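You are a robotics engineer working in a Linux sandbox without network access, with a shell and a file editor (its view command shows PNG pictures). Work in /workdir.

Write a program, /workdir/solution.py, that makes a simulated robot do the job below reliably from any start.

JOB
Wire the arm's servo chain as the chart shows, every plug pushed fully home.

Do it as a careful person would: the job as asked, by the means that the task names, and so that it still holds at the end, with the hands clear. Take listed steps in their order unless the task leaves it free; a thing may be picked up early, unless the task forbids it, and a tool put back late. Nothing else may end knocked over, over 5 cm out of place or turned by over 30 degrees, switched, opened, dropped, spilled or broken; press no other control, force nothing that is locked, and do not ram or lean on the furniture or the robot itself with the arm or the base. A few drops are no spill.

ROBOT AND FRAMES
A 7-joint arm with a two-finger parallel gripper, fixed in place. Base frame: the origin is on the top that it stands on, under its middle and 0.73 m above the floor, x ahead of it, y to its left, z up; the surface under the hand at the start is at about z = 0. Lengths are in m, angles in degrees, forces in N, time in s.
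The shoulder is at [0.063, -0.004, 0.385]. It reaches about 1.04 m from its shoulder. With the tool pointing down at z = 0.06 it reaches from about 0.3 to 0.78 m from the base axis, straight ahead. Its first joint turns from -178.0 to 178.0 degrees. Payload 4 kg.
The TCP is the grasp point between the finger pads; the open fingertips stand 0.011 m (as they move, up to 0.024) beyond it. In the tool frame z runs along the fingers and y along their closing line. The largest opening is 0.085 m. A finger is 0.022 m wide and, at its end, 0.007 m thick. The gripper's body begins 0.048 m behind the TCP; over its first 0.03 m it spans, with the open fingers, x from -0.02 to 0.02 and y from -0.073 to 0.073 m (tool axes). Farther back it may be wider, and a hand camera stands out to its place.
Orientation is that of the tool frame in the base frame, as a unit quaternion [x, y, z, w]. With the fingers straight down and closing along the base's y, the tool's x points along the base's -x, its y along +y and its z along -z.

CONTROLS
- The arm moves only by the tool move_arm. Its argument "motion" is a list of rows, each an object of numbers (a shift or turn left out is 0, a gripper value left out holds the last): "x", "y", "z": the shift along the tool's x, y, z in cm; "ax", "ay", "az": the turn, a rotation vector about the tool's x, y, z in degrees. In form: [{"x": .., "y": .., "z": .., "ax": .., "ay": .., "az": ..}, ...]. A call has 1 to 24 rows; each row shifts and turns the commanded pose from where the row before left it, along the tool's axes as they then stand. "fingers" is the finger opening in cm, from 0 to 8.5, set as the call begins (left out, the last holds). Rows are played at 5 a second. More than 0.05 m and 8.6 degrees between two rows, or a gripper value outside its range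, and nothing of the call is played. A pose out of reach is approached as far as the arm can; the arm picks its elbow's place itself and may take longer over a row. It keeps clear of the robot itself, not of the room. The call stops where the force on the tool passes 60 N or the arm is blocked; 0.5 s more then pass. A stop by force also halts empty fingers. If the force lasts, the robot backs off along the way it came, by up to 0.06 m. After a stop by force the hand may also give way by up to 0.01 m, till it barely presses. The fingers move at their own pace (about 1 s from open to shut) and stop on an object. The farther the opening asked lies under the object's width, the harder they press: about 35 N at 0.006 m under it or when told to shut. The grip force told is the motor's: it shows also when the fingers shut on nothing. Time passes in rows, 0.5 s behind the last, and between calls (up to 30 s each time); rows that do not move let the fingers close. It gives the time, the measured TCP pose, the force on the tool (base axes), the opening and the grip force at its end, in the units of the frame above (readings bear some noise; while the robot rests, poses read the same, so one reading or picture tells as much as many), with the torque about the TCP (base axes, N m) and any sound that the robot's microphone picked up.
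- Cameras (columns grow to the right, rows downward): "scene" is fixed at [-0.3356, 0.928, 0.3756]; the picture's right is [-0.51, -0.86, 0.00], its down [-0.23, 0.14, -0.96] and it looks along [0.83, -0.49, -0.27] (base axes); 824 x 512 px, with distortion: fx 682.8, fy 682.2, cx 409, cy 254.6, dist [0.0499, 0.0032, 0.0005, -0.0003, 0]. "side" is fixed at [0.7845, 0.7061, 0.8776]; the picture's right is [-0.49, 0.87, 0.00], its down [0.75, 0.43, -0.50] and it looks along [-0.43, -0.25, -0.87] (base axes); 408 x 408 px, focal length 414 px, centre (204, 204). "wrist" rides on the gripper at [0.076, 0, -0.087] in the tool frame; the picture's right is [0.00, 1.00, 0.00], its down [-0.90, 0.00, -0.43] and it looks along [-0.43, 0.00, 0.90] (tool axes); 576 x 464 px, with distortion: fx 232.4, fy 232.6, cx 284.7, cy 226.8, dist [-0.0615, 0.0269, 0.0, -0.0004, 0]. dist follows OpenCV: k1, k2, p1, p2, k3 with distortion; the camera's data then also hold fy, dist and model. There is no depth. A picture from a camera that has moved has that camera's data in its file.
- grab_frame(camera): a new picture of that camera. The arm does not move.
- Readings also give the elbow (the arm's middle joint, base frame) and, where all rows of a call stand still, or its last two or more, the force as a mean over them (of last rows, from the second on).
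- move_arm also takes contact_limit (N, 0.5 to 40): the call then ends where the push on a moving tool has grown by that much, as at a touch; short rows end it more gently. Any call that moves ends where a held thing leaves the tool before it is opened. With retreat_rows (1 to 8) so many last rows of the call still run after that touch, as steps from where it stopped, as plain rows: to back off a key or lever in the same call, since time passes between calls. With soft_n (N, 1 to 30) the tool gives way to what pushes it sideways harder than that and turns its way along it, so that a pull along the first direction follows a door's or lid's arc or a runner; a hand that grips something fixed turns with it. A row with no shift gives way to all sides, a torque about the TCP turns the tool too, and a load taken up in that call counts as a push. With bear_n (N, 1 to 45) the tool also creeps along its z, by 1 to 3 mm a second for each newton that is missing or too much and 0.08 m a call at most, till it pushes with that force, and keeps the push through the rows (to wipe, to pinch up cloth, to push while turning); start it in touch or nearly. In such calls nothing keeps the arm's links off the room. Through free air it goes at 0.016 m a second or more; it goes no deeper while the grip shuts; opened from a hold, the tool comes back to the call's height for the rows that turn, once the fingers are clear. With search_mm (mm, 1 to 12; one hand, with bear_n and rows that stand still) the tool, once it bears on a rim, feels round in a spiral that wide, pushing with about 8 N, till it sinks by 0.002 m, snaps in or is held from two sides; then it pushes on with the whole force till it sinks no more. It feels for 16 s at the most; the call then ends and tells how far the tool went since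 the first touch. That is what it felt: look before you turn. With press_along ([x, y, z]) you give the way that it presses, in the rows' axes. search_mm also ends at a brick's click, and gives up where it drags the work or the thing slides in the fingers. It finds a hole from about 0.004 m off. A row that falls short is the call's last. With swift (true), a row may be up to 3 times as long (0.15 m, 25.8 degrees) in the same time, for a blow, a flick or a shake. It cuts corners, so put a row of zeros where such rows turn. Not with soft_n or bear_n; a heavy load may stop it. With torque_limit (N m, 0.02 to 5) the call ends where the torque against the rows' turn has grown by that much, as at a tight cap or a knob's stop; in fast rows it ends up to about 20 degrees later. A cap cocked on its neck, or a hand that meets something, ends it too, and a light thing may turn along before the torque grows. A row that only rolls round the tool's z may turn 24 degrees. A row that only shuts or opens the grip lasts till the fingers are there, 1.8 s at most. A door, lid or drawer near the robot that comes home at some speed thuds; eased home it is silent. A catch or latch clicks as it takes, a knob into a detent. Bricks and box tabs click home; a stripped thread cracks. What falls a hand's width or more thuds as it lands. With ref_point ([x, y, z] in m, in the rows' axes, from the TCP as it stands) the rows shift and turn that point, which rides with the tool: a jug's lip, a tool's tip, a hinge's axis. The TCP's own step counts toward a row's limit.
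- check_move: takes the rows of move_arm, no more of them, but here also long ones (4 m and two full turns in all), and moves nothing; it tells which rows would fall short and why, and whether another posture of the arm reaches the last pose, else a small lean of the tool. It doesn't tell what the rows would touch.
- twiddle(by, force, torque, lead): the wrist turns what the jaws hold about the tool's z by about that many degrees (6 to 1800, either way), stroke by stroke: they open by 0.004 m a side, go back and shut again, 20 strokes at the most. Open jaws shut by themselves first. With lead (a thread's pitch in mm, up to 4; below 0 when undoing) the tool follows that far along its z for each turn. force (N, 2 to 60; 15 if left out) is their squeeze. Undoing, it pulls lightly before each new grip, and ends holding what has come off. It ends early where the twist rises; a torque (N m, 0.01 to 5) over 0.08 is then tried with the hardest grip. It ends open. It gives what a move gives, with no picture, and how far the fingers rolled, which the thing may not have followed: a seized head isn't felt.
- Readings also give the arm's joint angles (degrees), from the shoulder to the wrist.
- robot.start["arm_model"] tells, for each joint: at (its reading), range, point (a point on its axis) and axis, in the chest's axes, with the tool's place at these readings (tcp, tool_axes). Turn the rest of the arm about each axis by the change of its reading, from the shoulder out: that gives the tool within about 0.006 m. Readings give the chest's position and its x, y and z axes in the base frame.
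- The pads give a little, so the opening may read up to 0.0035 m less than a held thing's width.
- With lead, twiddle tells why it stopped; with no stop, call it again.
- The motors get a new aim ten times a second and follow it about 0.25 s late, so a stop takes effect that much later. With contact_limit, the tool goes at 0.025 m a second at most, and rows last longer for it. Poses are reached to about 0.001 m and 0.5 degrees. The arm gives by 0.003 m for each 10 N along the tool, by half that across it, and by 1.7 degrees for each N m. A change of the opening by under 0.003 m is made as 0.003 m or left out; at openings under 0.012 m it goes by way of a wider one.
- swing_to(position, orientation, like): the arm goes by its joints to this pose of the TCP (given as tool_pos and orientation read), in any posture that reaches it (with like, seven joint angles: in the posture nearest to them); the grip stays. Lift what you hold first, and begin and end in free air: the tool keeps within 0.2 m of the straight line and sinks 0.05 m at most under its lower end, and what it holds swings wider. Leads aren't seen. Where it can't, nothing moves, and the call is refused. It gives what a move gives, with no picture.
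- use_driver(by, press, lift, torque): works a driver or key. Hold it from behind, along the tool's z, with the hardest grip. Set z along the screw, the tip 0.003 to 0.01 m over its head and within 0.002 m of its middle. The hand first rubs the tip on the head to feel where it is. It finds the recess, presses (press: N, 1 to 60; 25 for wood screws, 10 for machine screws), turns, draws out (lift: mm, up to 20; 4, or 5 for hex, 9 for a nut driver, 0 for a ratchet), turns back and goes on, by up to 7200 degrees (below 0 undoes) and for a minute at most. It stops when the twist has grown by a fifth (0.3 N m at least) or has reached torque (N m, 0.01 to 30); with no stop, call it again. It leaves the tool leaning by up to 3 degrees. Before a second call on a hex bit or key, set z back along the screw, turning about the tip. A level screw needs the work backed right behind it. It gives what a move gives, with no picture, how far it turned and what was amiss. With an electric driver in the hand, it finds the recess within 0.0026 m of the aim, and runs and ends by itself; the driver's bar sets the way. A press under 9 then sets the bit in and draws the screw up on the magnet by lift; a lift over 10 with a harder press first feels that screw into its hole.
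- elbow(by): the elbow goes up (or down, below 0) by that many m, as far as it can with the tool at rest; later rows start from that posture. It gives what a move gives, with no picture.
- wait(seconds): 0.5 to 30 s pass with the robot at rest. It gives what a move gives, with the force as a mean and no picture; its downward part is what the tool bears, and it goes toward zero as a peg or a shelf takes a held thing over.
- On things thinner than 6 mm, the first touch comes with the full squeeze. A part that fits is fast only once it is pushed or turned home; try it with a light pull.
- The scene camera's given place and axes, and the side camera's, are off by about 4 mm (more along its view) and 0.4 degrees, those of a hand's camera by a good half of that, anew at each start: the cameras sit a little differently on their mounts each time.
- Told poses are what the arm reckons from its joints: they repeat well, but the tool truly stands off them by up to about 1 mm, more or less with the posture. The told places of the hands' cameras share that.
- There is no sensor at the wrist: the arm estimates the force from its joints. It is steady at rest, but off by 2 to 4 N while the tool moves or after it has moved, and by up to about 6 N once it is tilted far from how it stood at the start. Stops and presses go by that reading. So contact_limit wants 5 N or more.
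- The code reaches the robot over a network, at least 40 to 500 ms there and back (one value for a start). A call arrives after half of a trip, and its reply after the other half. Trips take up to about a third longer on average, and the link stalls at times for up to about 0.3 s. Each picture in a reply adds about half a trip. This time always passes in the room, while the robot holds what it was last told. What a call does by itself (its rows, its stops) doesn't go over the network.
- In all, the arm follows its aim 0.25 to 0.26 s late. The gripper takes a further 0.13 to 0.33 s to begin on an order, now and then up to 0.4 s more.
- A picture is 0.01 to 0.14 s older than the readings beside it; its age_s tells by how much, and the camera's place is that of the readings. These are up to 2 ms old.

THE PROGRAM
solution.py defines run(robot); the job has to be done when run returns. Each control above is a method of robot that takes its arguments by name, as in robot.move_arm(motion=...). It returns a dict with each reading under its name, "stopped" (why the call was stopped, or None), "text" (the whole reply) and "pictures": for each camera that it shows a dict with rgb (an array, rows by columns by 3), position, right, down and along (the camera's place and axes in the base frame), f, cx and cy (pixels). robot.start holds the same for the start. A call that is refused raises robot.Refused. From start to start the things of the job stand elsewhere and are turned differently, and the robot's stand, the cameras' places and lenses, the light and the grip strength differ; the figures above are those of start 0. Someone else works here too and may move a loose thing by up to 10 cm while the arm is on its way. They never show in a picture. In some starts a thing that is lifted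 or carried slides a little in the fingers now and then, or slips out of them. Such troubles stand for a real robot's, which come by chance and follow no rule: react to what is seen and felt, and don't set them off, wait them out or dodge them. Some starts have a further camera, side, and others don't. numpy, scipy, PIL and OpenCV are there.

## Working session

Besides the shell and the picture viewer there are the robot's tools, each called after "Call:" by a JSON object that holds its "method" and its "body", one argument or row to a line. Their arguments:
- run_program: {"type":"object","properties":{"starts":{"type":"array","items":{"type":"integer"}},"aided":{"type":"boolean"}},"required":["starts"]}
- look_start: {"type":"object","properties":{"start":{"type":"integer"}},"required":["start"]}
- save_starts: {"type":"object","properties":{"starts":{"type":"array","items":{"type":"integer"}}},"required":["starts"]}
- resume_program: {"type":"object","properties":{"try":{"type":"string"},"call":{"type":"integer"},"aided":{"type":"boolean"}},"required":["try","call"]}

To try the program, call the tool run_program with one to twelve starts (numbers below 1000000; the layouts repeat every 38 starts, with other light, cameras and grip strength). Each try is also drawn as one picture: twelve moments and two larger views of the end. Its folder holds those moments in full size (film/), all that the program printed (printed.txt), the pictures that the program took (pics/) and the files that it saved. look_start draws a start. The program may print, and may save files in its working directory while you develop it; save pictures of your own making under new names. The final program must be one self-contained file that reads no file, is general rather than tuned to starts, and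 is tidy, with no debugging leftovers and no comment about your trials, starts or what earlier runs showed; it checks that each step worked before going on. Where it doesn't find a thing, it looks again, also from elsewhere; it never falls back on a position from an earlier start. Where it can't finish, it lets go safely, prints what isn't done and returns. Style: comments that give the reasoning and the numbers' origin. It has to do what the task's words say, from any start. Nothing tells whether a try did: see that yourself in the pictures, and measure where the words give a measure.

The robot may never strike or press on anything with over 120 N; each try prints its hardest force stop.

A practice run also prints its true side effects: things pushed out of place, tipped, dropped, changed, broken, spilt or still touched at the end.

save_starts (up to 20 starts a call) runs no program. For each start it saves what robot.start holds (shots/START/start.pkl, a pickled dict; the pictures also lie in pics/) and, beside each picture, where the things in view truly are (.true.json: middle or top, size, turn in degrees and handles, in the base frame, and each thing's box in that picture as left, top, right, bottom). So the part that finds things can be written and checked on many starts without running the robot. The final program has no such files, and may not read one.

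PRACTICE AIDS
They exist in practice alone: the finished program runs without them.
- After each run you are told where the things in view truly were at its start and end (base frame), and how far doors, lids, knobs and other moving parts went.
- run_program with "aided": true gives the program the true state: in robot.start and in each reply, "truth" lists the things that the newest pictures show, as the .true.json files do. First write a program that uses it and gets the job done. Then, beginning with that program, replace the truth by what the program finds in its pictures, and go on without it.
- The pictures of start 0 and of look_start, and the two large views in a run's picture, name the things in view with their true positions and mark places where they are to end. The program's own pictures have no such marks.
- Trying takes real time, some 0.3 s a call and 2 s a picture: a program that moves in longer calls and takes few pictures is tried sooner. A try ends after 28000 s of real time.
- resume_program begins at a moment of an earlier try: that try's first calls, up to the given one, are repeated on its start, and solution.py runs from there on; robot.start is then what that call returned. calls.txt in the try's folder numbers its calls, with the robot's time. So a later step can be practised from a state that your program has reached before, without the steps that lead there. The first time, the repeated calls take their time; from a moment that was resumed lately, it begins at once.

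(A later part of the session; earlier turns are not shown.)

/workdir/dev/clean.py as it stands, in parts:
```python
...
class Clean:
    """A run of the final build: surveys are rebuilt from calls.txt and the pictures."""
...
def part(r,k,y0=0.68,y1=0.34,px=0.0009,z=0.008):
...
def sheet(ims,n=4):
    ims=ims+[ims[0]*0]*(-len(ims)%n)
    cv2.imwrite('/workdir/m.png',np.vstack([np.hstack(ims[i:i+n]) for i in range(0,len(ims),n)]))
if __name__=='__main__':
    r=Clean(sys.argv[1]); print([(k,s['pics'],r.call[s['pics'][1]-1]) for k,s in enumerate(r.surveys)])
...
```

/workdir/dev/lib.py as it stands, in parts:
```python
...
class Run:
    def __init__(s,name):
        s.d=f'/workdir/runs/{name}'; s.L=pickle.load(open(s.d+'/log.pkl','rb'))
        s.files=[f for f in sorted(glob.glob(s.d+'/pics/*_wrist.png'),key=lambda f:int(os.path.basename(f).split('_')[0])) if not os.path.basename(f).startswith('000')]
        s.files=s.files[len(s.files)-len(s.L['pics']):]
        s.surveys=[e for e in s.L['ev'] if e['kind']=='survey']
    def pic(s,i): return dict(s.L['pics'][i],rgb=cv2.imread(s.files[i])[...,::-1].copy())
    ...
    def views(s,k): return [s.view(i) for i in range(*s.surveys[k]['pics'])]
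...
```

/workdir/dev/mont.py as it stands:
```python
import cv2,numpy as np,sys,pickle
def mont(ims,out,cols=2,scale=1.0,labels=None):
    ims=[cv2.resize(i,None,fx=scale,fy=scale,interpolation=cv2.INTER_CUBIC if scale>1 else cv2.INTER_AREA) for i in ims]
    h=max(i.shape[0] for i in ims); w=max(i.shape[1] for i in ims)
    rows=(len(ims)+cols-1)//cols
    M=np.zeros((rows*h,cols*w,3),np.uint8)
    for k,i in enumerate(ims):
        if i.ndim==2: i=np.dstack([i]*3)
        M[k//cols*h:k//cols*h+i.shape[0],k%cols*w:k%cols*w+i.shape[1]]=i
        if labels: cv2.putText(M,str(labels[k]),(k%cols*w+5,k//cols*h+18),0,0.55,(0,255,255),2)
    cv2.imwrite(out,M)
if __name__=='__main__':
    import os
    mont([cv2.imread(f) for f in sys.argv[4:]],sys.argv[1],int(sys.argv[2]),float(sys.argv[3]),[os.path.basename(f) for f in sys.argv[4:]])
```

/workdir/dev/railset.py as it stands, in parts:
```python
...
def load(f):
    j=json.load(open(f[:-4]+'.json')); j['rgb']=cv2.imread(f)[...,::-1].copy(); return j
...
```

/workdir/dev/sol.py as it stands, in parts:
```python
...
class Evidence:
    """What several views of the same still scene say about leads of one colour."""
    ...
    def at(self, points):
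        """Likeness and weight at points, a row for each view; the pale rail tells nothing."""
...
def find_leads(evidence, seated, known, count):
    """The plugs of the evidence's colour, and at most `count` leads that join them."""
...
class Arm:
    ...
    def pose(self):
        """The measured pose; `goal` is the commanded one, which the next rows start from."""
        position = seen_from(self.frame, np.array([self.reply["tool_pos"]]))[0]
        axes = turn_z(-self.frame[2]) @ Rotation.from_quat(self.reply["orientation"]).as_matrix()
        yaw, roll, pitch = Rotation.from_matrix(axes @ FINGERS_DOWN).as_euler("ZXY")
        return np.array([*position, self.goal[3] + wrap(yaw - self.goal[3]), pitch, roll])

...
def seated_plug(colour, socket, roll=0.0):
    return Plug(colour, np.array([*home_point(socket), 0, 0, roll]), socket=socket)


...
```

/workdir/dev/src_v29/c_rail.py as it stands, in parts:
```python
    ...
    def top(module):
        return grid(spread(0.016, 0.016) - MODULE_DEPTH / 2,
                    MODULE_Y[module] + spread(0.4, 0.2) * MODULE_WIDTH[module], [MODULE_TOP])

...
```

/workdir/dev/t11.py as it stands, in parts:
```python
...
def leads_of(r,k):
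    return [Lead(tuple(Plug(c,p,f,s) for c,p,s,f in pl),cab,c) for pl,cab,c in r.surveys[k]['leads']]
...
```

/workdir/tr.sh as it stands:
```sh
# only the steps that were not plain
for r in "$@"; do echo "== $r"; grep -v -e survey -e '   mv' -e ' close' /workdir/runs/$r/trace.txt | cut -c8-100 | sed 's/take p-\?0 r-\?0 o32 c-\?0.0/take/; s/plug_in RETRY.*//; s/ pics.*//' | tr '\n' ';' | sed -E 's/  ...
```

Call:
{"method": "resume_program", "body": {
  "try": "034_start149",
  "call": 491,
  "aided": false
}}

```text
start 149: the program ran to its end; ended at 1428 s after 82 calls; force stops 0; side effects: none; picture: runs/039_start149/film.png
truly, at the start (base frame, m): power lead middle [0.663, 0.091, 0.003]; power plug middle [0.586, 0.018, 0.008], turned 120.0 degrees; power plug middle [0.562, 0.06, 0.008], turned 120.0 degrees; bus lead middle [0.572, 0.092, 0.003]; bus plug middle [0.471, 0.064, 0.008], turned 55.0 degrees; bus plug middle [0.499, 0.103, 0.008], turned 55.0 degrees; bus lead middle [0.565, 0.235, 0.003]; bus plug middle [0.459, 0.216, 0.008], turned 87.0 degrees; bus plug middle [0.461, 0.264, 0.008], turned 87.0 degrees; bus lead middle [0.582, 0.469, 0.004]; bus plug middle [0.49, 0.418, 0.008], turned 104.0 degrees; bus plug middle [0.473, 0.462, 0.008], turned 106.0 degrees; bus lead middle [0.613, 0.51, 0.018]; bus plug middle [0.513, 0.537, 0.009], turned -12.0 degrees; bus plug middle [0.528, 0.572, 0.008], turned 141.0 degrees; target cube middle [0.557, -0.19, 0.016], turned 87.0 degrees
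truly, at the end (base frame, m): power lead middle [0.527, 0.049, 0.022]; power plug middle [0.427, 0.005, 0.042], turned 90.0 degrees; power plug middle [0.427, 0.093, 0.042], turned 90.0 degrees; bus lead middle [0.512, 0.235, 0.023]; bus plug middle [0.425, 0.127, 0.042], turned 90.0 degrees; bus plug middle [0.426, 0.303, 0.042], turned 90.0 degrees; bus lead middle [0.523, 0.26, 0.021]; bus plug middle [0.426, 0.201, 0.042], turned 90.0 degrees; bus plug middle [0.425, 0.337, 0.042], turned 90.0 degrees; bus lead middle [0.521, 0.319, 0.024]; bus plug middle [0.425, 0.235, 0.042], turned 90.0 degrees; bus plug middle [0.425, 0.405, 0.042], turned 90.0 degrees; bus lead middle [0.528, 0.472, 0.023]; bus plug middle [0.425, 0.439, 0.042], turned 90.0 degrees; bus plug middle [0.425, 0.507, 0.042], turned 90.0 degrees; target cube middle [0.381, -0.19, 0.016], turned 105.0 degrees
[]
```

```bash
cd /workdir && sh tr.sh 037_start149 038_start149 039_start149; cd dev; python - <<'E'
p='lib.py'; s=open(p).read()
s=s.replace("        s.files=s.files[len(s.files)-len(s.L['pics']):]\n","""        at=[np.array(json.load(open(f[:-3]+'json'))['position']) for f in s.files]; keep=[]; i=0
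        for p in s.L['pics']:
            while i<len(at)-1 and np.abs(at[i]-p['position']).max()>3e-4: i+=1
            keep.append(s.files[min(i,len(at)-1)]); i+=1
        s.files=keep
""")
open(p,'w').write(s)
E
python - <<'E'
from clean import *
ims=[]
for n,ks in(('037',(0,1,2,3,4,5)),('038',(0,1)),('039',(0,1)),('036',(1,2))):
    r=Run(n+'_start149'); ims+=[part(r,k) for k in ks if k<len(r.surveys)]
sheet(ims)
E
```

```text
== 037_start149

8<-(115 565 8|-33); UNTWIST False; take p0 r8 o25 c0.4 w15.1; shifted to (95.4 549.6 188.6|-33 -0 8);
8<-(69 578 8|-28); take p-6 r0 o22 c1.5 w15.1; TURNED (49.0 415.5 168.8|-28 -6 30);;
8<-(104 505 8|-45); take p0 r0 o13 c1.1 w3.1; SWUNG (170.2 436.6 24.3|-45 0 0) (170.2 361.6 24.3|-45 0 0); UNTWIST True;
9<-(102 423 8|-23); take p-15 r15 o25 c1.0 w17.3; SWUNG (87.1 423.3 30.3|-23 -15 15) (147.1 468.3 30.3|-23 -15 15); UNTWIST True;
== 038_start149

9<-(105 454 8|-1); take p-15 r15 o44 c0.9 w16.8; SWUNG (90.7 448.6 32.8|-1 -15 15) (135.7 493.6 32.8|-1 -15 15); UNTWIST True;
== 039_start149

8<-(85 505 8|-57); take w16.1; SWUNG (48.8 491.6 28.5|-5 0 0) (48.7 565.8 28.5|0 0 0); UNTWIST True;
```

View /workdir/m.png

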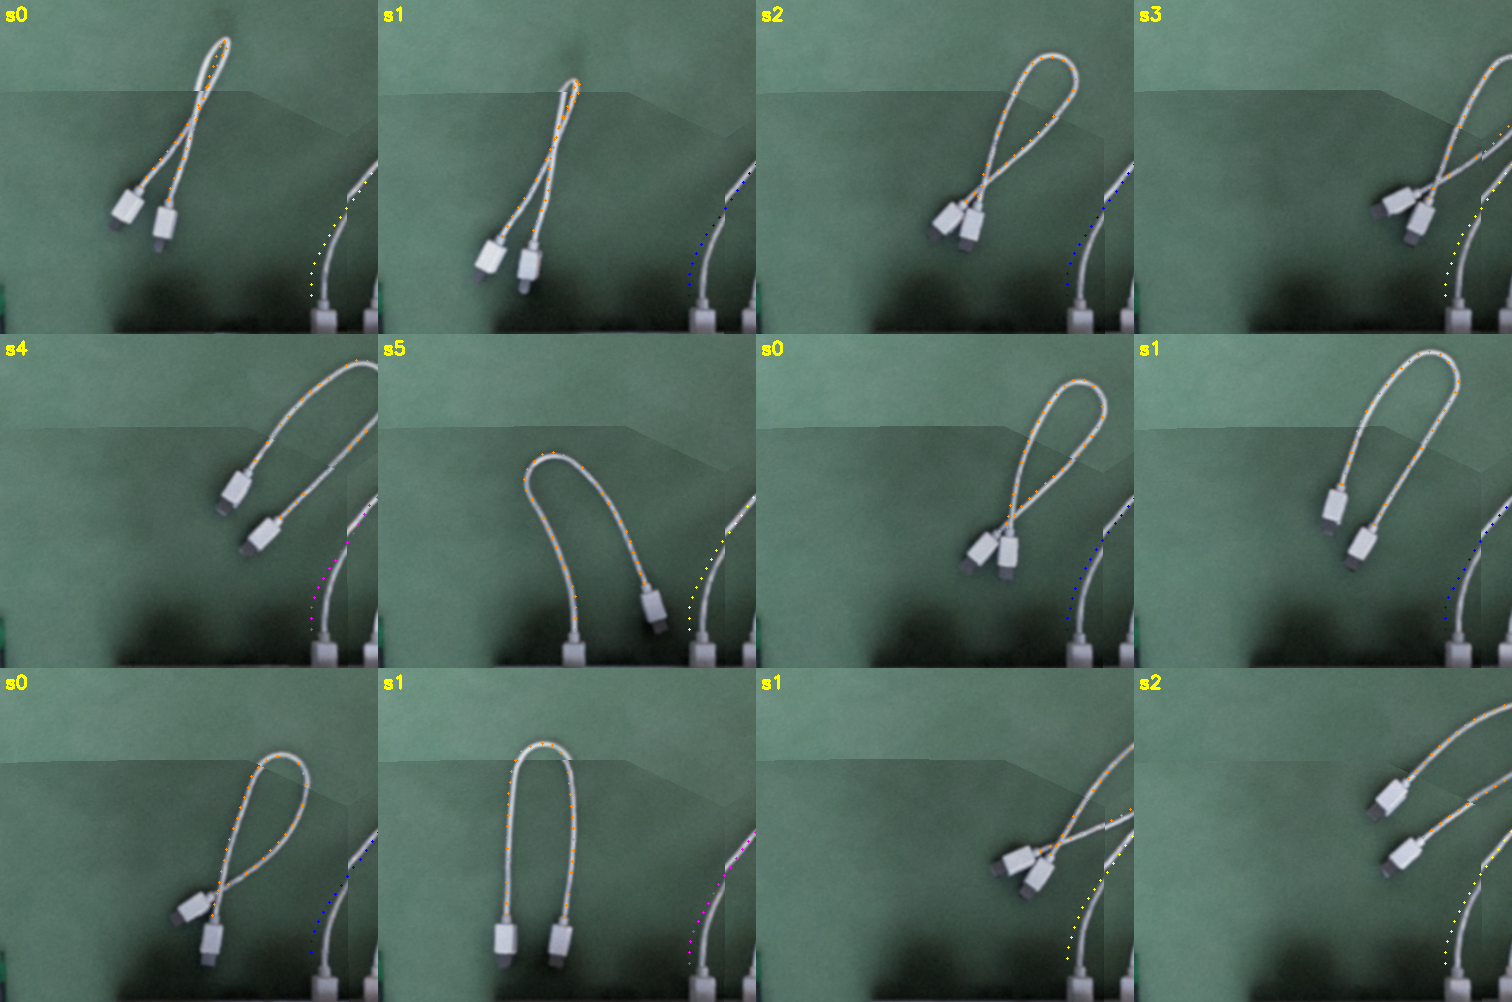

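```bash
cd /workdir/dev && python - <<'E'
from clean import *
for n in ('142','146','154','148'):
    r=Clean('034_start'+n); prev=0; out=[]
    for k,s in enumerate(r.surveys):
        a=r.call[s['pics'][0]]; out.append('%d:%d(%d)'%(k,a-prev,s['pics'][1]-s['pics'][0])); prev=r.call[s['pics'][1]-1]
    print(n,' '.join(out))
r=Clean('034_start154')
sheet([top(r,k,px=0.0016,lines=False) for k in range(0,min(len(r.surveys),21))],3)
E
```

```text
142 0:17(5) 1:18(5) 2:20(5) 3:18(5) 4:18(5) 5:18(5) 6:18(5) 7:18(5) 8:18(5) 9:18(5) 10:18(5) 11:24(5) 12:119(5)
146 0:16(5) 1:18(5) 2:18(5) 3:18(5) 4:18(5) 5:18(5) 6:18(5) 7:18(5) 8:18(5) 9:34(5) 10:39(5) 11:46(5) 12:11(5) 13:33(5) 14:119(5)
154 0:16(5) 1:10(5) 2:10(5) 3:18(5) 4:18(5) 5:18(5) 6:18(5) 7:18(5) 8:18(5) 9:18(5) 10:13(5) 11:11(5) 12:11(5) 13:11(5) 14:11(5) 15:11(5) 16:11(5) 17:11(5) 18:18(5) 19:19(5) 20:18(5) 21:119(5)
148 0:16(5) 1:10(5) 2:10(5) 3:18(5) 4:18(5) 5:18(5) 6:18(5) 7:18(5) 8:18(5) 9:18(5) 10:18(5) 11:18(5) 12:12(5) 13:44(5) 14:119(5)
```

View /workdir/m.png

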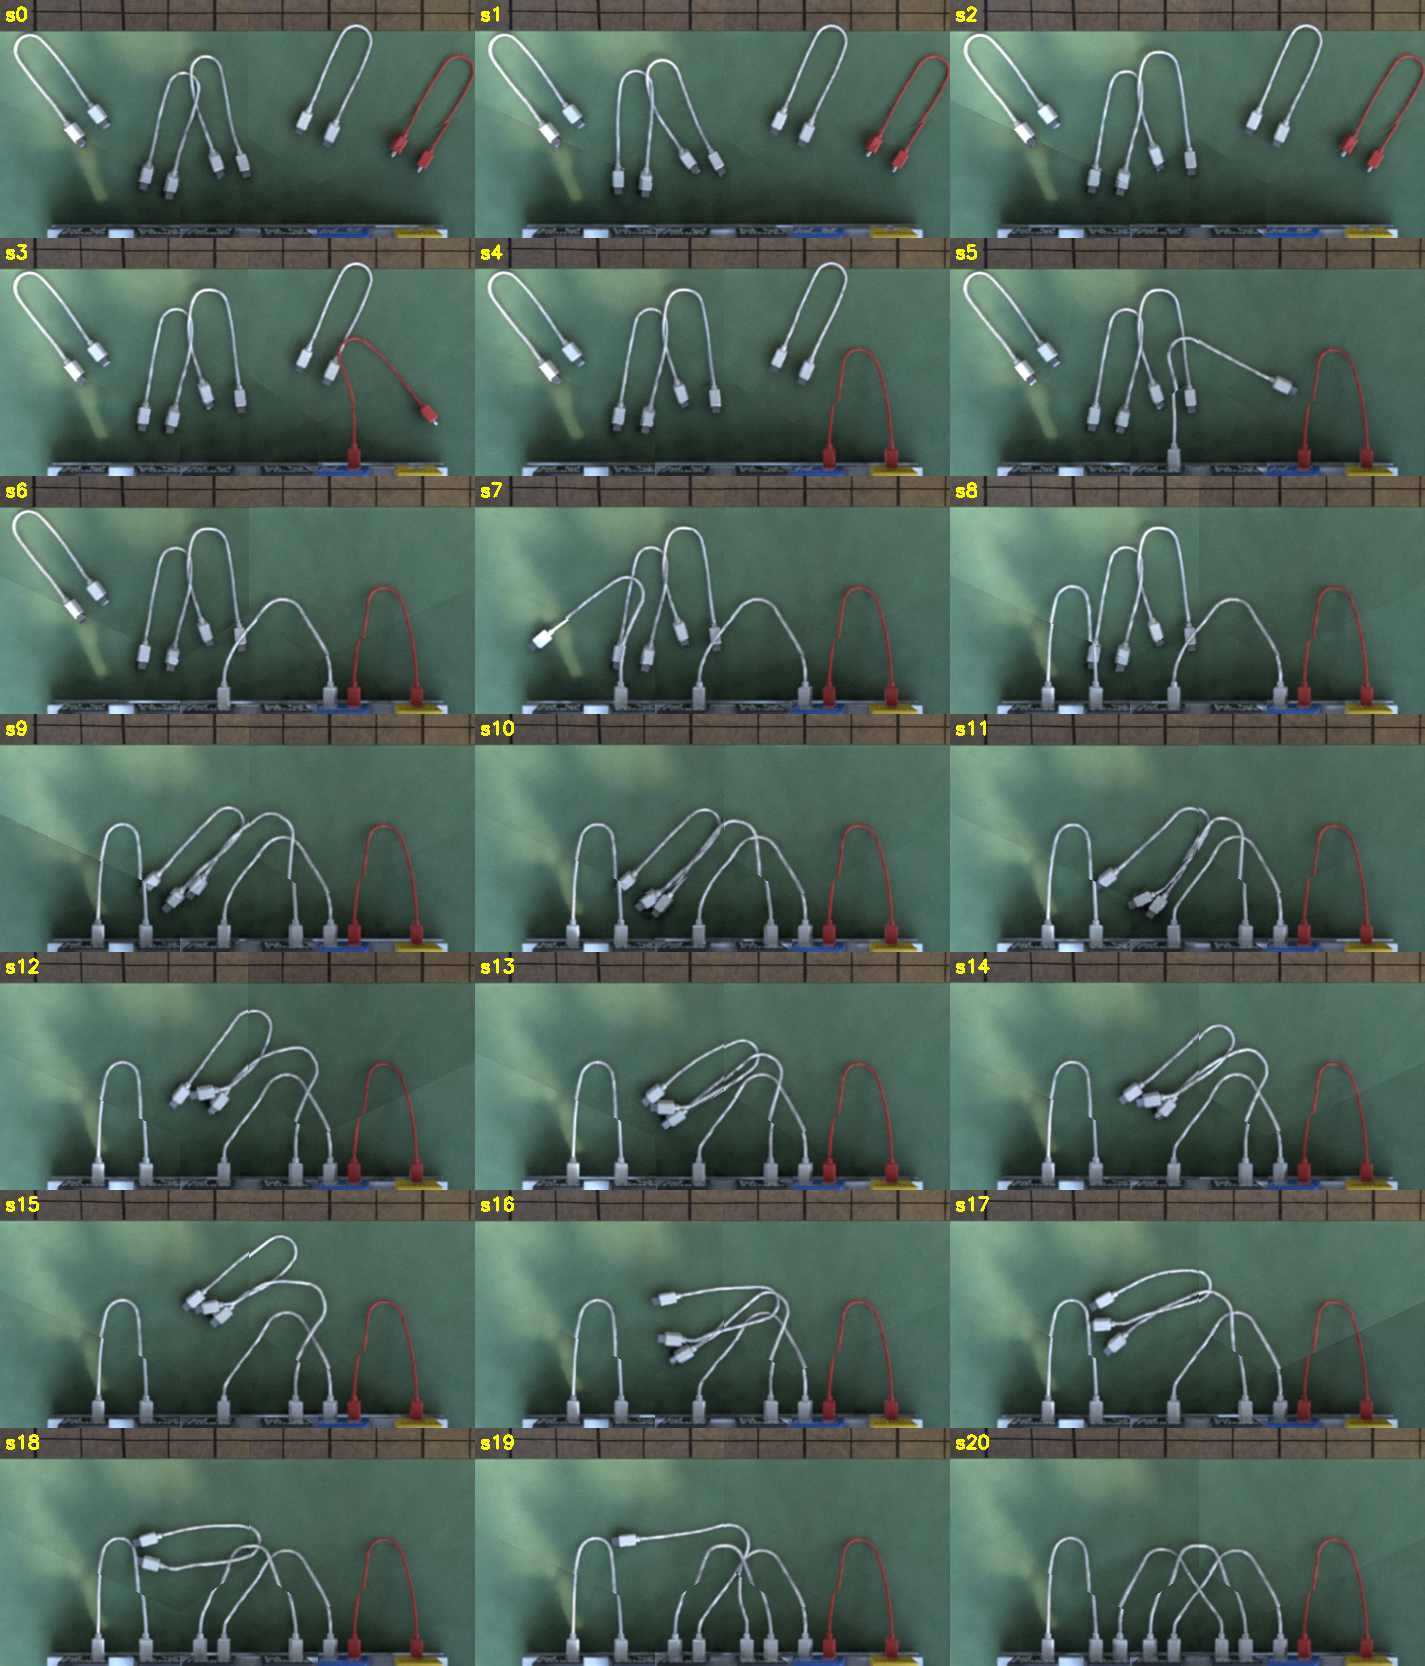

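```bash
cd /workdir/dev && cat t11.py | head -20; cat > t57.py <<'E'
from clean import *
from t11 import leads_of
def crossings(a,b):
    da,db=np.diff(a[:,:2],axis=0)[:,None],np.diff(b[:,:2],axis=0)[None]
    off=b[None,:-1,:2]-a[:-1,None,:2]
    cr=lambda u,v:u[...,0]*v[...,1]-u[...,1]*v[...,0]
    den=cr(da,db)+1e-18; s,t=cr(off,db)/den,cr(off,da)/den
    return [(i,j,np.sign(den[i,j])) for i,j in zip(*np.nonzero((s>=0)&(s<1)&(t>=0)&(t<1)))]
def report(leads):
    out=[]
    for A,B in itertools.combinations(leads,2):
        if len(A.sockets)==2 or len(B.sockets)==2: continue
        a=np.vstack([A.plugs[0].pose[:3],A.cable,A.plugs[1].pose[:3]]); b=np.vstack([B.plugs[0].pose[:3],B.cable,B.plugs[1].pose[:3]])
        c=crossings(a,b)
        if c: out.append(' '.join('%d/%d dz%.1f'%(min(i,len(a)-i),min(j,len(b)-j),1e3*(a[max(i-4,0):i+5,2].mean()-b[max(j-4,0):j+5,2].mean())) for i,j,s in c))
    return out
if __name__=='__main__':
  seen={}
  for f in sorted(glob.glob('../runs/0[0-3]*/log.pkl')):
    n=f.split('/')[2]
    if not 22<=int(n[:3])<=35: continue
    L=pickle.load(open(f,'rb')); S=[e for e in L['ev'] if e['kind']=='survey']
    if not S or S[0]['seated']: continue
    class r: surveys=S
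    rep=[report(leads_of(r,k)) for k in range(min(3,len(S)))]
    seen.setdefault(int(n.split('start')[1])%38,[]).append((n,rep))
  for k in sorted(seen):
    for n,rep in seen[k]:
        if any(rep): print(k,n,rep)
  print(sorted(seen))
E
python t57.py
```

```text
from lib import *
class A:
    def reaches(s,p): return True
    def overreach(s,p): return -1
def leads_of(r,k):
    return [Lead(tuple(Plug(c,p,f,s) for c,p,s,f in pl),cab,c) for pl,cab,c in r.surveys[k]['leads']]
if __name__=='__main__':
  for name,ks in (('012_start0',(4,5)),('012_start1',(3,4,6,7,8)),('012_start4',(3,5,7))):
    r=Run(name)
    for k in ks:
        leads=leads_of(r,k)
        for l in leads:
            for p in l.plugs:
                if p.socket is None and p.pose[1]<0.33:
                    t=time.time(); ar=Surroundings(leads,l,p); g=plan_pick(A(),ar,p,3)
                    print(name,k,np.round(p.pose[:3]*1e3),round(np.degrees(p.pose[3])),None if g is None else ('c%.2f o%.0f'%(g.cost,g.opening*1e3),np.round(np.degrees(g.pose[4:]-p.pose[4:])),np.round(turn_z(-g.pose[3])@g.entry*1e3)),'%.1fs'%(time.time()-t))
0 029_start114 [['20/8 dz-5.2'], ['20/8 dz-5.1'], ['20/8 dz-4.3']]
0 030_start152 [['22/8 dz-5.2'], ['21/2 dz-5.2'], ['19/2 dz-4.9']]
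1 029_start115 [['14/15 dz-3.9 35/35 dz1.7'], ['21/2 dz11.0 33/7 dz2.6 35/10 dz2.3 23/17 dz-0.0', '35/35 dz-0.2 15/14 dz4.0'], ['35/33 dz-1.7 15/16 dz3.6']]
1 033_start191 [['35/35 dz-2.3 15/13 dz4.1'], ['19/16 dz-4.1 33/28 dz-0.7'], ['17/15 dz-4.4 28/26 dz-1.7']]
2 022_start2 [['23/16 dz3.4 34/26 dz-3.8'], ['17/26 dz-4.1 26/35 dz-3.1', '1/30 dz-8.4 7/35 dz-5.6'], ['23/16 dz5.2 33/25 dz-1.3']]
2 029_start116 [['17/24 dz0.0 26/33 dz1.2'], ['17/24 dz-4.2 26/34 dz0.5', '1/30 dz-5.2 7/35 dz-4.1'], ['17/24 dz0.0 26/33 dz0.0']]
4 029_start118 [[], ['19/9 dz14.0 27/24 dz-1.4'], []]
5 029_start119 [['18/18 dz-4.3 33/22 dz3.4 34/23 dz3.6 24/30 dz-2.9'], ['18/18 dz-3.8 24/30 dz-2.8'], ['18/18 dz-3.8 33/22 dz-0.9 35/24 dz-2.3 24/30 dz-5.6']]
5 030_start157 [['22/28 dz-3.8 20/16 dz-4.2'], [], []]
6 026_start6 [[], ['14/29 dz-7.9 19/34 dz-2.8'], []]
6 029_start120 [[], ['21/34 dz-2.3 16/28 dz-8.5'], []]
7 023_start7 [[], ['19/31 dz1.2 5/22 dz-14.6'], []]
7 029_start121 [[], ['19/31 dz-3.4 5/22 dz-14.9'], []]
7 030_start159 [[], ['19/31 dz-1.4 5/21 dz-15.6'], []]
8 022_start8 [['17/6 dz-5.0 33/21 dz2.6'], ['18/6 dz-3.8 34/21 dz2.7'], ['17/5 dz-4.8 33/21 dz3.2']]
8 026_start8 [['18/6 dz-4.7 33/21 dz3.0'], ['17/5 dz-4.4 34/21 dz2.7'], ['18/6 dz-4.7 34/21 dz2.8']]
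8 027_start46 [['31/21 dz2.4 20/6 dz-4.5'], ['32/21 dz3.4 20/6 dz-3.7'], ['17/5 dz-4.1 33/21 dz0.9']]
8 030_start122 [['17/6 dz-5.0 33/21 dz-1.1'], ['31/21 dz2.1 20/6 dz-4.9'], ['17/6 dz-4.3 34/21 dz1.6']]
10 029_start124 [[], ['12/27 dz-2.8 2/24 dz-10.6'], []]
11 029_start125 [[], ['22/29 dz-2.8 9/22 dz-15.0'], []]
12 022_start12 [['34/15 dz-2.9'], ['34/15 dz2.9'], ['34/16 dz-4.3']]
12 026_start12 [['34/15 dz-5.2'], ['34/15 dz4.5'], ['34/15 dz-2.0']]
12 033_start126 [['34/16 dz-4.2'], ['34/13 dz-1.2'], ['34/16 dz-2.8']]
14 022_start14 [['18/14 dz4.2 29/15 dz9.5 28/5 dz7.1 18/3 dz3.8'], ['32/9 dz2.4', '18/14 dz3.5 29/15 dz4.7 29/5 dz7.5 18/3 dz4.3'], ['18/14 dz1.6 29/15 dz8.5 29/5 dz7.1 18/3 dz2.4']]
14 030_start128 [['16/3 dz7.8 27/5 dz7.7 31/15 dz9.8 20/14 dz4.7'], ['16/1 dz4.8 27/7 dz7.3 31/17 dz4.6 20/12 dz5.7'], ['28/7 dz0.9', '16/3 dz4.3 27/5 dz7.2 31/15 dz4.0 20/14 dz5.1']]
15 022_start15 [['16/16 dz1.6 28/21 dz3.3 34/26 dz8.0 24/29 dz3.6'], ['16/16 dz4.2 30/22 dz5.9 35/27 dz6.9 24/30 dz6.3'], ['16/16 dz4.2 29/21 dz4.8 34/28 dz6.3 24/30 dz5.8']]
15 026_start15 [['16/16 dz3.3 29/22 dz7.7 34/28 dz5.9 23/29 dz-0.0'], ['16/16 dz5.5 29/21 dz5.6 34/28 dz8.4 24/29 dz4.5'], ['16/16 dz3.8 29/22 dz3.6 33/29 dz2.3 24/30 dz7.0']]
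15 027_start53 [['22/29 dz2.3 31/29 dz2.3 31/21 dz5.7 17/16 dz6.2'], ['1/19 dz-0.0 10/28 dz-0.1', '15/16 dz5.0 30/22 dz6.8 34/28 dz7.0 24/30 dz3.9'], ['12/28 dz0.0 3/19 dz-0.0', '22/29 dz2.6 31/29 dz1.6 31/21 dz3.9 17/16 dz3.1']]
15 030_start129 [['22/29 dz3.0 31/29 dz2.0 31/21 dz5.9 17/16 dz4.6'], ['22/30 dz4.9 32/28 dz7.6 33/24 dz7.2 18/16 dz2.9'], ['32/12 dz2.5', '22/29 dz2.3 31/29 dz3.6 31/21 dz5.6 18/16 dz4.9']]
15 033_start167 [['22/27 dz4.4 31/31 dz2.3 31/24 dz4.6 18/14 dz6.4'], ['3/21 dz1.0 10/29 dz1.0', '22/28 dz4.1 32/30 dz4.1 30/22 dz2.7 18/14 dz4.0'], ['19/5 dz-1.0 26/12 dz-0.6', '22/29 dz1.3 32/28 dz6.9 33/27 dz7.8 35/25 dz9.0 32/22 dz9.0 18/16 dz2.8']]
16 022_start16 [['23/32 dz2.2 19/28 dz3.8'], ['23/32 dz4.1 20/29 dz5.7'], ['23/33 dz1.0 19/28 dz3.5']]
16 026_start16 [['23/32 dz5.5 19/28 dz5.0'], ['23/32 dz5.1 19/28 dz4.2'], ['23/32 dz3.4 19/28 dz3.1']]
16 027_start54 [[], ['23/32 dz0.7 20/29 dz1.5'], []]
17 022_start17 [['35/22 dz-5.2 21/9 dz-5.2'], ['35/21 dz-5.2 22/9 dz-5.2'], ['35/22 dz-2.1 21/8 dz-5.2']]
17 033_start131 [['35/21 dz-4.6 21/8 dz-3.8'], [], []]
19 023_start19 [[], ['2/24 dz-10.4 15/29 dz-1.1'], []]
19 033_start133 [[], [], ['3/24 dz-8.7 15/29 dz-0.0']]
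20 022_start20 [['24/16 dz4.6 31/22 dz-1.6'], ['30/20 dz2.1 28/17 dz3.3'], ['33/23 dz-1.6 27/16 dz4.0']]
20 033_start134 [['25/14 dz3.8 30/20 dz1.6'], ['20/12 dz0.0 29/21 dz0.0'], ['29/18 dz-0.6 20/9 dz0.0']]
21 022_start21 [['16/23 dz-3.3 26/35 dz1.7'], ['7/23 dz-11.9 20/31 dz1.5'], []]
21 026_start21 [['16/25 dz-4.0 26/34 dz3.6'], ['16/25 dz-4.1 26/33 dz1.4'], ['16/25 dz-3.9 26/34 dz2.6']]
21 033_start135 [['16/23 dz-3.3 26/35 dz1.5'], ['21/24 dz-1.5 28/31 dz3.4'], ['14/22 dz-2.7 22/30 dz4.1']]
22 022_start22 [['32/14 dz3.0'], ['32/14 dz5.2', '7/23 dz-14.8 20/27 dz0.6'], ['32/14 dz5.7']]
22 030_start136 [['33/14 dz7.1'], [], ['21/27 dz-0.2 9/23 dz-13.8']]
24 022_start24 [['34/29 dz4.2 27/23 dz-3.3'], ['34/30 dz2.2 27/23 dz-2.9'], ['33/29 dz3.2 27/24 dz-0.4']]
24 033_start138 [['33/29 dz4.0 27/24 dz-2.9'], ['34/26 dz1.0 25/18 dz-3.7'], ['30/29 dz-1.5 19/18 dz-4.2']]
27 023_start27 [[], ['17/32 dz-3.3 8/28 dz-8.1'], []]
29 023_start29 [['33/18 dz0.4 30/15 dz0.3', '27/10 dz-4.2'], ['27/11 dz-5.0'], ['28/11 dz-2.4']]
29 026_start29 [['28/9 dz-3.4'], ['28/11 dz-1.7'], ['27/11 dz-4.4']]
29 027_start67 [['25/9 dz-3.4'], ['25/9 dz-4.2'], ['26/11 dz-3.9']]
29 028_start67 [['25/9 dz-4.4'], ['25/11 dz-5.4'], ['31/35 dz-3.7', '25/9 dz-3.8']]
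29 030_start143 [['27/11 dz-4.3'], ['28/11 dz-1.7'], ['28/11 dz-4.6']]
30 023_start30 [['33/20 dz4.7 21/9 dz6.5'], ['33/20 dz6.5 21/9 dz6.5'], ['33/20 dz2.2 21/9 dz5.9']]
31 023_start31 [['31/35 dz3.3 22/26 dz3.0'], ['20/2 dz14.2 31/13 dz2.3'], []]
31 026_start31 [['30/34 dz3.3 23/27 dz4.2'], ['35/31 dz-3.5 26/23 dz-2.4'], ['31/35 dz-0.3 22/26 dz-0.6']]
31 027_start69 [['34/30 dz-4.0 26/23 dz-4.2'], ['34/31 dz-2.6 26/23 dz-3.8'], ['31/35 dz2.1 24/27 dz4.1']]
31 030_start145 [['35/29 dz-0.9 27/21 dz-3.9'], [], []]
32 023_start32 [[], ['32/6 dz7.9 27/5 dz0.1'], []]
32 026_start32 [[], ['24/2 dz13.7 32/7 dz8.5 28/5 dz1.4'], []]
32 027_start70 [[], ['31/5 dz8.6 28/5 dz-0.9'], []]
34 023_start34 [['25/12 dz-3.2 31/18 dz3.8'], ['26/14 dz0.2 27/14 dz1.0'], ['24/11 dz-4.7 31/18 dz0.6']]
34 026_start34 [['23/11 dz-5.0 32/19 dz-1.8'], ['24/12 dz-4.0 32/19 dz0.6'], ['23/11 dz-5.2 32/18 dz-1.7']]
34 027_start72 [['24/12 dz-4.0 31/18 dz-1.6'], ['25/13 dz-1.2 29/16 dz1.6'], ['24/13 dz-5.2 32/21 dz-2.0']]
35 022_start35 [['35/28 dz4.4 35/25 dz-19.8 29/19 dz-20.6 29/21 dz4.2'], ['26/18 dz-22.8 27/20 dz0.2 34/25 dz-27.3 35/28 dz1.2'], ['35/27 dz-0.4 32/23 dz-0.6']]
35 035_start149 [['34/26 dz1.3 35/27 dz-26.0 28/18 dz1.5 28/20 dz-24.4'], [], []]
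36 023_start36 [['20/9 dz-4.9 30/22 dz2.9'], ['31/19 dz6.0 21/9 dz-1.8'], []]
36 030_start150 [['19/9 dz-4.8 30/22 dz2.3'], ['31/18 dz-1.3 22/9 dz-5.2'], []]
37 029_start75 [[], ['32/8 dz0.8'], []]
37 030_start151 [[], ['32/8 dz-1.5'], []]
[0, 1, 2, 3, 4, 5, 6, 7, 8, 9, 10, 11, 12, 13, 14, 15, 16, 17, 18, 19, 20, 21, 22, 23, 24, 25, 26, 27, 28, 29, 30, 31, 32, 34, 35, 36, 37]
```

```bash
cd /workdir/dev && cat > t58.py <<'E'
from t57 import *
r=Clean('034_start154'); res={}
seats={0:(),1:(),2:(),8:(2,5,8,9)}
for k in ([0,1,2]+list(range(8,18)))[int(sys.argv[1])::2]:
    ev=Evidence(r.views(k)[:5],'white'); t=time.time()
    pl,leads=find_leads(ev,[seated_plug('white',s) for s in seats.get(k,(2,5,8,9,3))],[],4)
    res[k]=pl,leads
    print(k,'%.0fs'%(time.time()-t),[(sorted(l.sockets),round(l.cost),[tuple(np.round(p.pose[:2]*1e3).astype(int).tolist()) for p in l.plugs if p.socket is None]) for l in leads if len(l.sockets)<2],report(leads),flush=True)
pickle.dump(res,open('t58_%s.pkl'%sys.argv[1],'wb'))
E
python -c "import lib"; (python t58.py 0 > o0.txt & sleep 3; python t58.py 1 > o1.txt; wait); cat o0.txt o1.txt | sort -n
```

```text
0 17s [([], 7, [(81, 426), (66, 386)]), ([], 7, [(100, 272), (100, 314)]), ([], 8, [(149, 129), (168, 173)]), ([], 11, [(148, 543), (178, 506)])] ['35/27 dz-0.9 26/19 dz2.8']
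1 16s [([], 7, [(73, 432), (70, 387)]), ([], 7, [(104, 275), (106, 320)]), ([], 8, [(149, 129), (168, 173)]), ([], 11, [(178, 506), (148, 544)])] ['32/28 dz-0.2 24/20 dz5.1']
2 18s [([], 7, [(105, 276), (113, 331)]), ([], 7, [(72, 384), (76, 431)]), ([], 8, [(149, 129), (168, 173)]), ([], 11, [(178, 506), (148, 543)])] ['22/28 dz4.1 13/19 dz0.9']
8 19s [([], 7, [(72, 384), (76, 430)]), ([], 7, [(113, 331), (105, 276)])] ['20/12 dz-1.6 29/21 dz-0.5']
9 34s [([3], 6, [(86, 344)]), ([], 6, [(92, 418), (65, 381)])] ['22/30 dz4.2 13/21 dz4.8']
10 62s [([3], 6, [(57, 360)]), ([], 6, [(93, 417), (63, 383)])] ['27/30 dz4.2 16/19 dz5.0']
11 43s [([3], 6, [(54, 328)]), ([], 7, [(97, 410), (64, 352)])] ['27/29 dz1.9 16/18 dz0.0']
12 32s [([3], 7, [(122, 309)]), ([], 7, [(135, 332), (133, 370)])] ['16/16 dz1.0 6/6 dz0.1']
13 49s [([3], 6, [(100, 334)]), ([], 7, [(134, 372), (112, 355)])] ['30/34 dz4.1 2/6 dz-0.1']
14 45s [([3], 7, [(117, 310)]), ([], 7, [(136, 368), (124, 339)])] ['22/26 dz-2.5 3/7 dz-0.0']
15 49s [([3], 6, [(165, 300)]), ([], 7, [(186, 348), (173, 323)])] ['17/20 dz0.4 3/6 dz-0.0']
16 28s [([3], 7, [(97, 326)]), ([], 7, [(122, 345), (187, 352)])] ['34/34 dz5.0 11/11 dz-4.4']
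17 9s [([3], 6, [(116, 394)]), ([], 8, [(184, 414), (145, 416)])] ['32/34 dz5.0 17/19 dz3.5']
```

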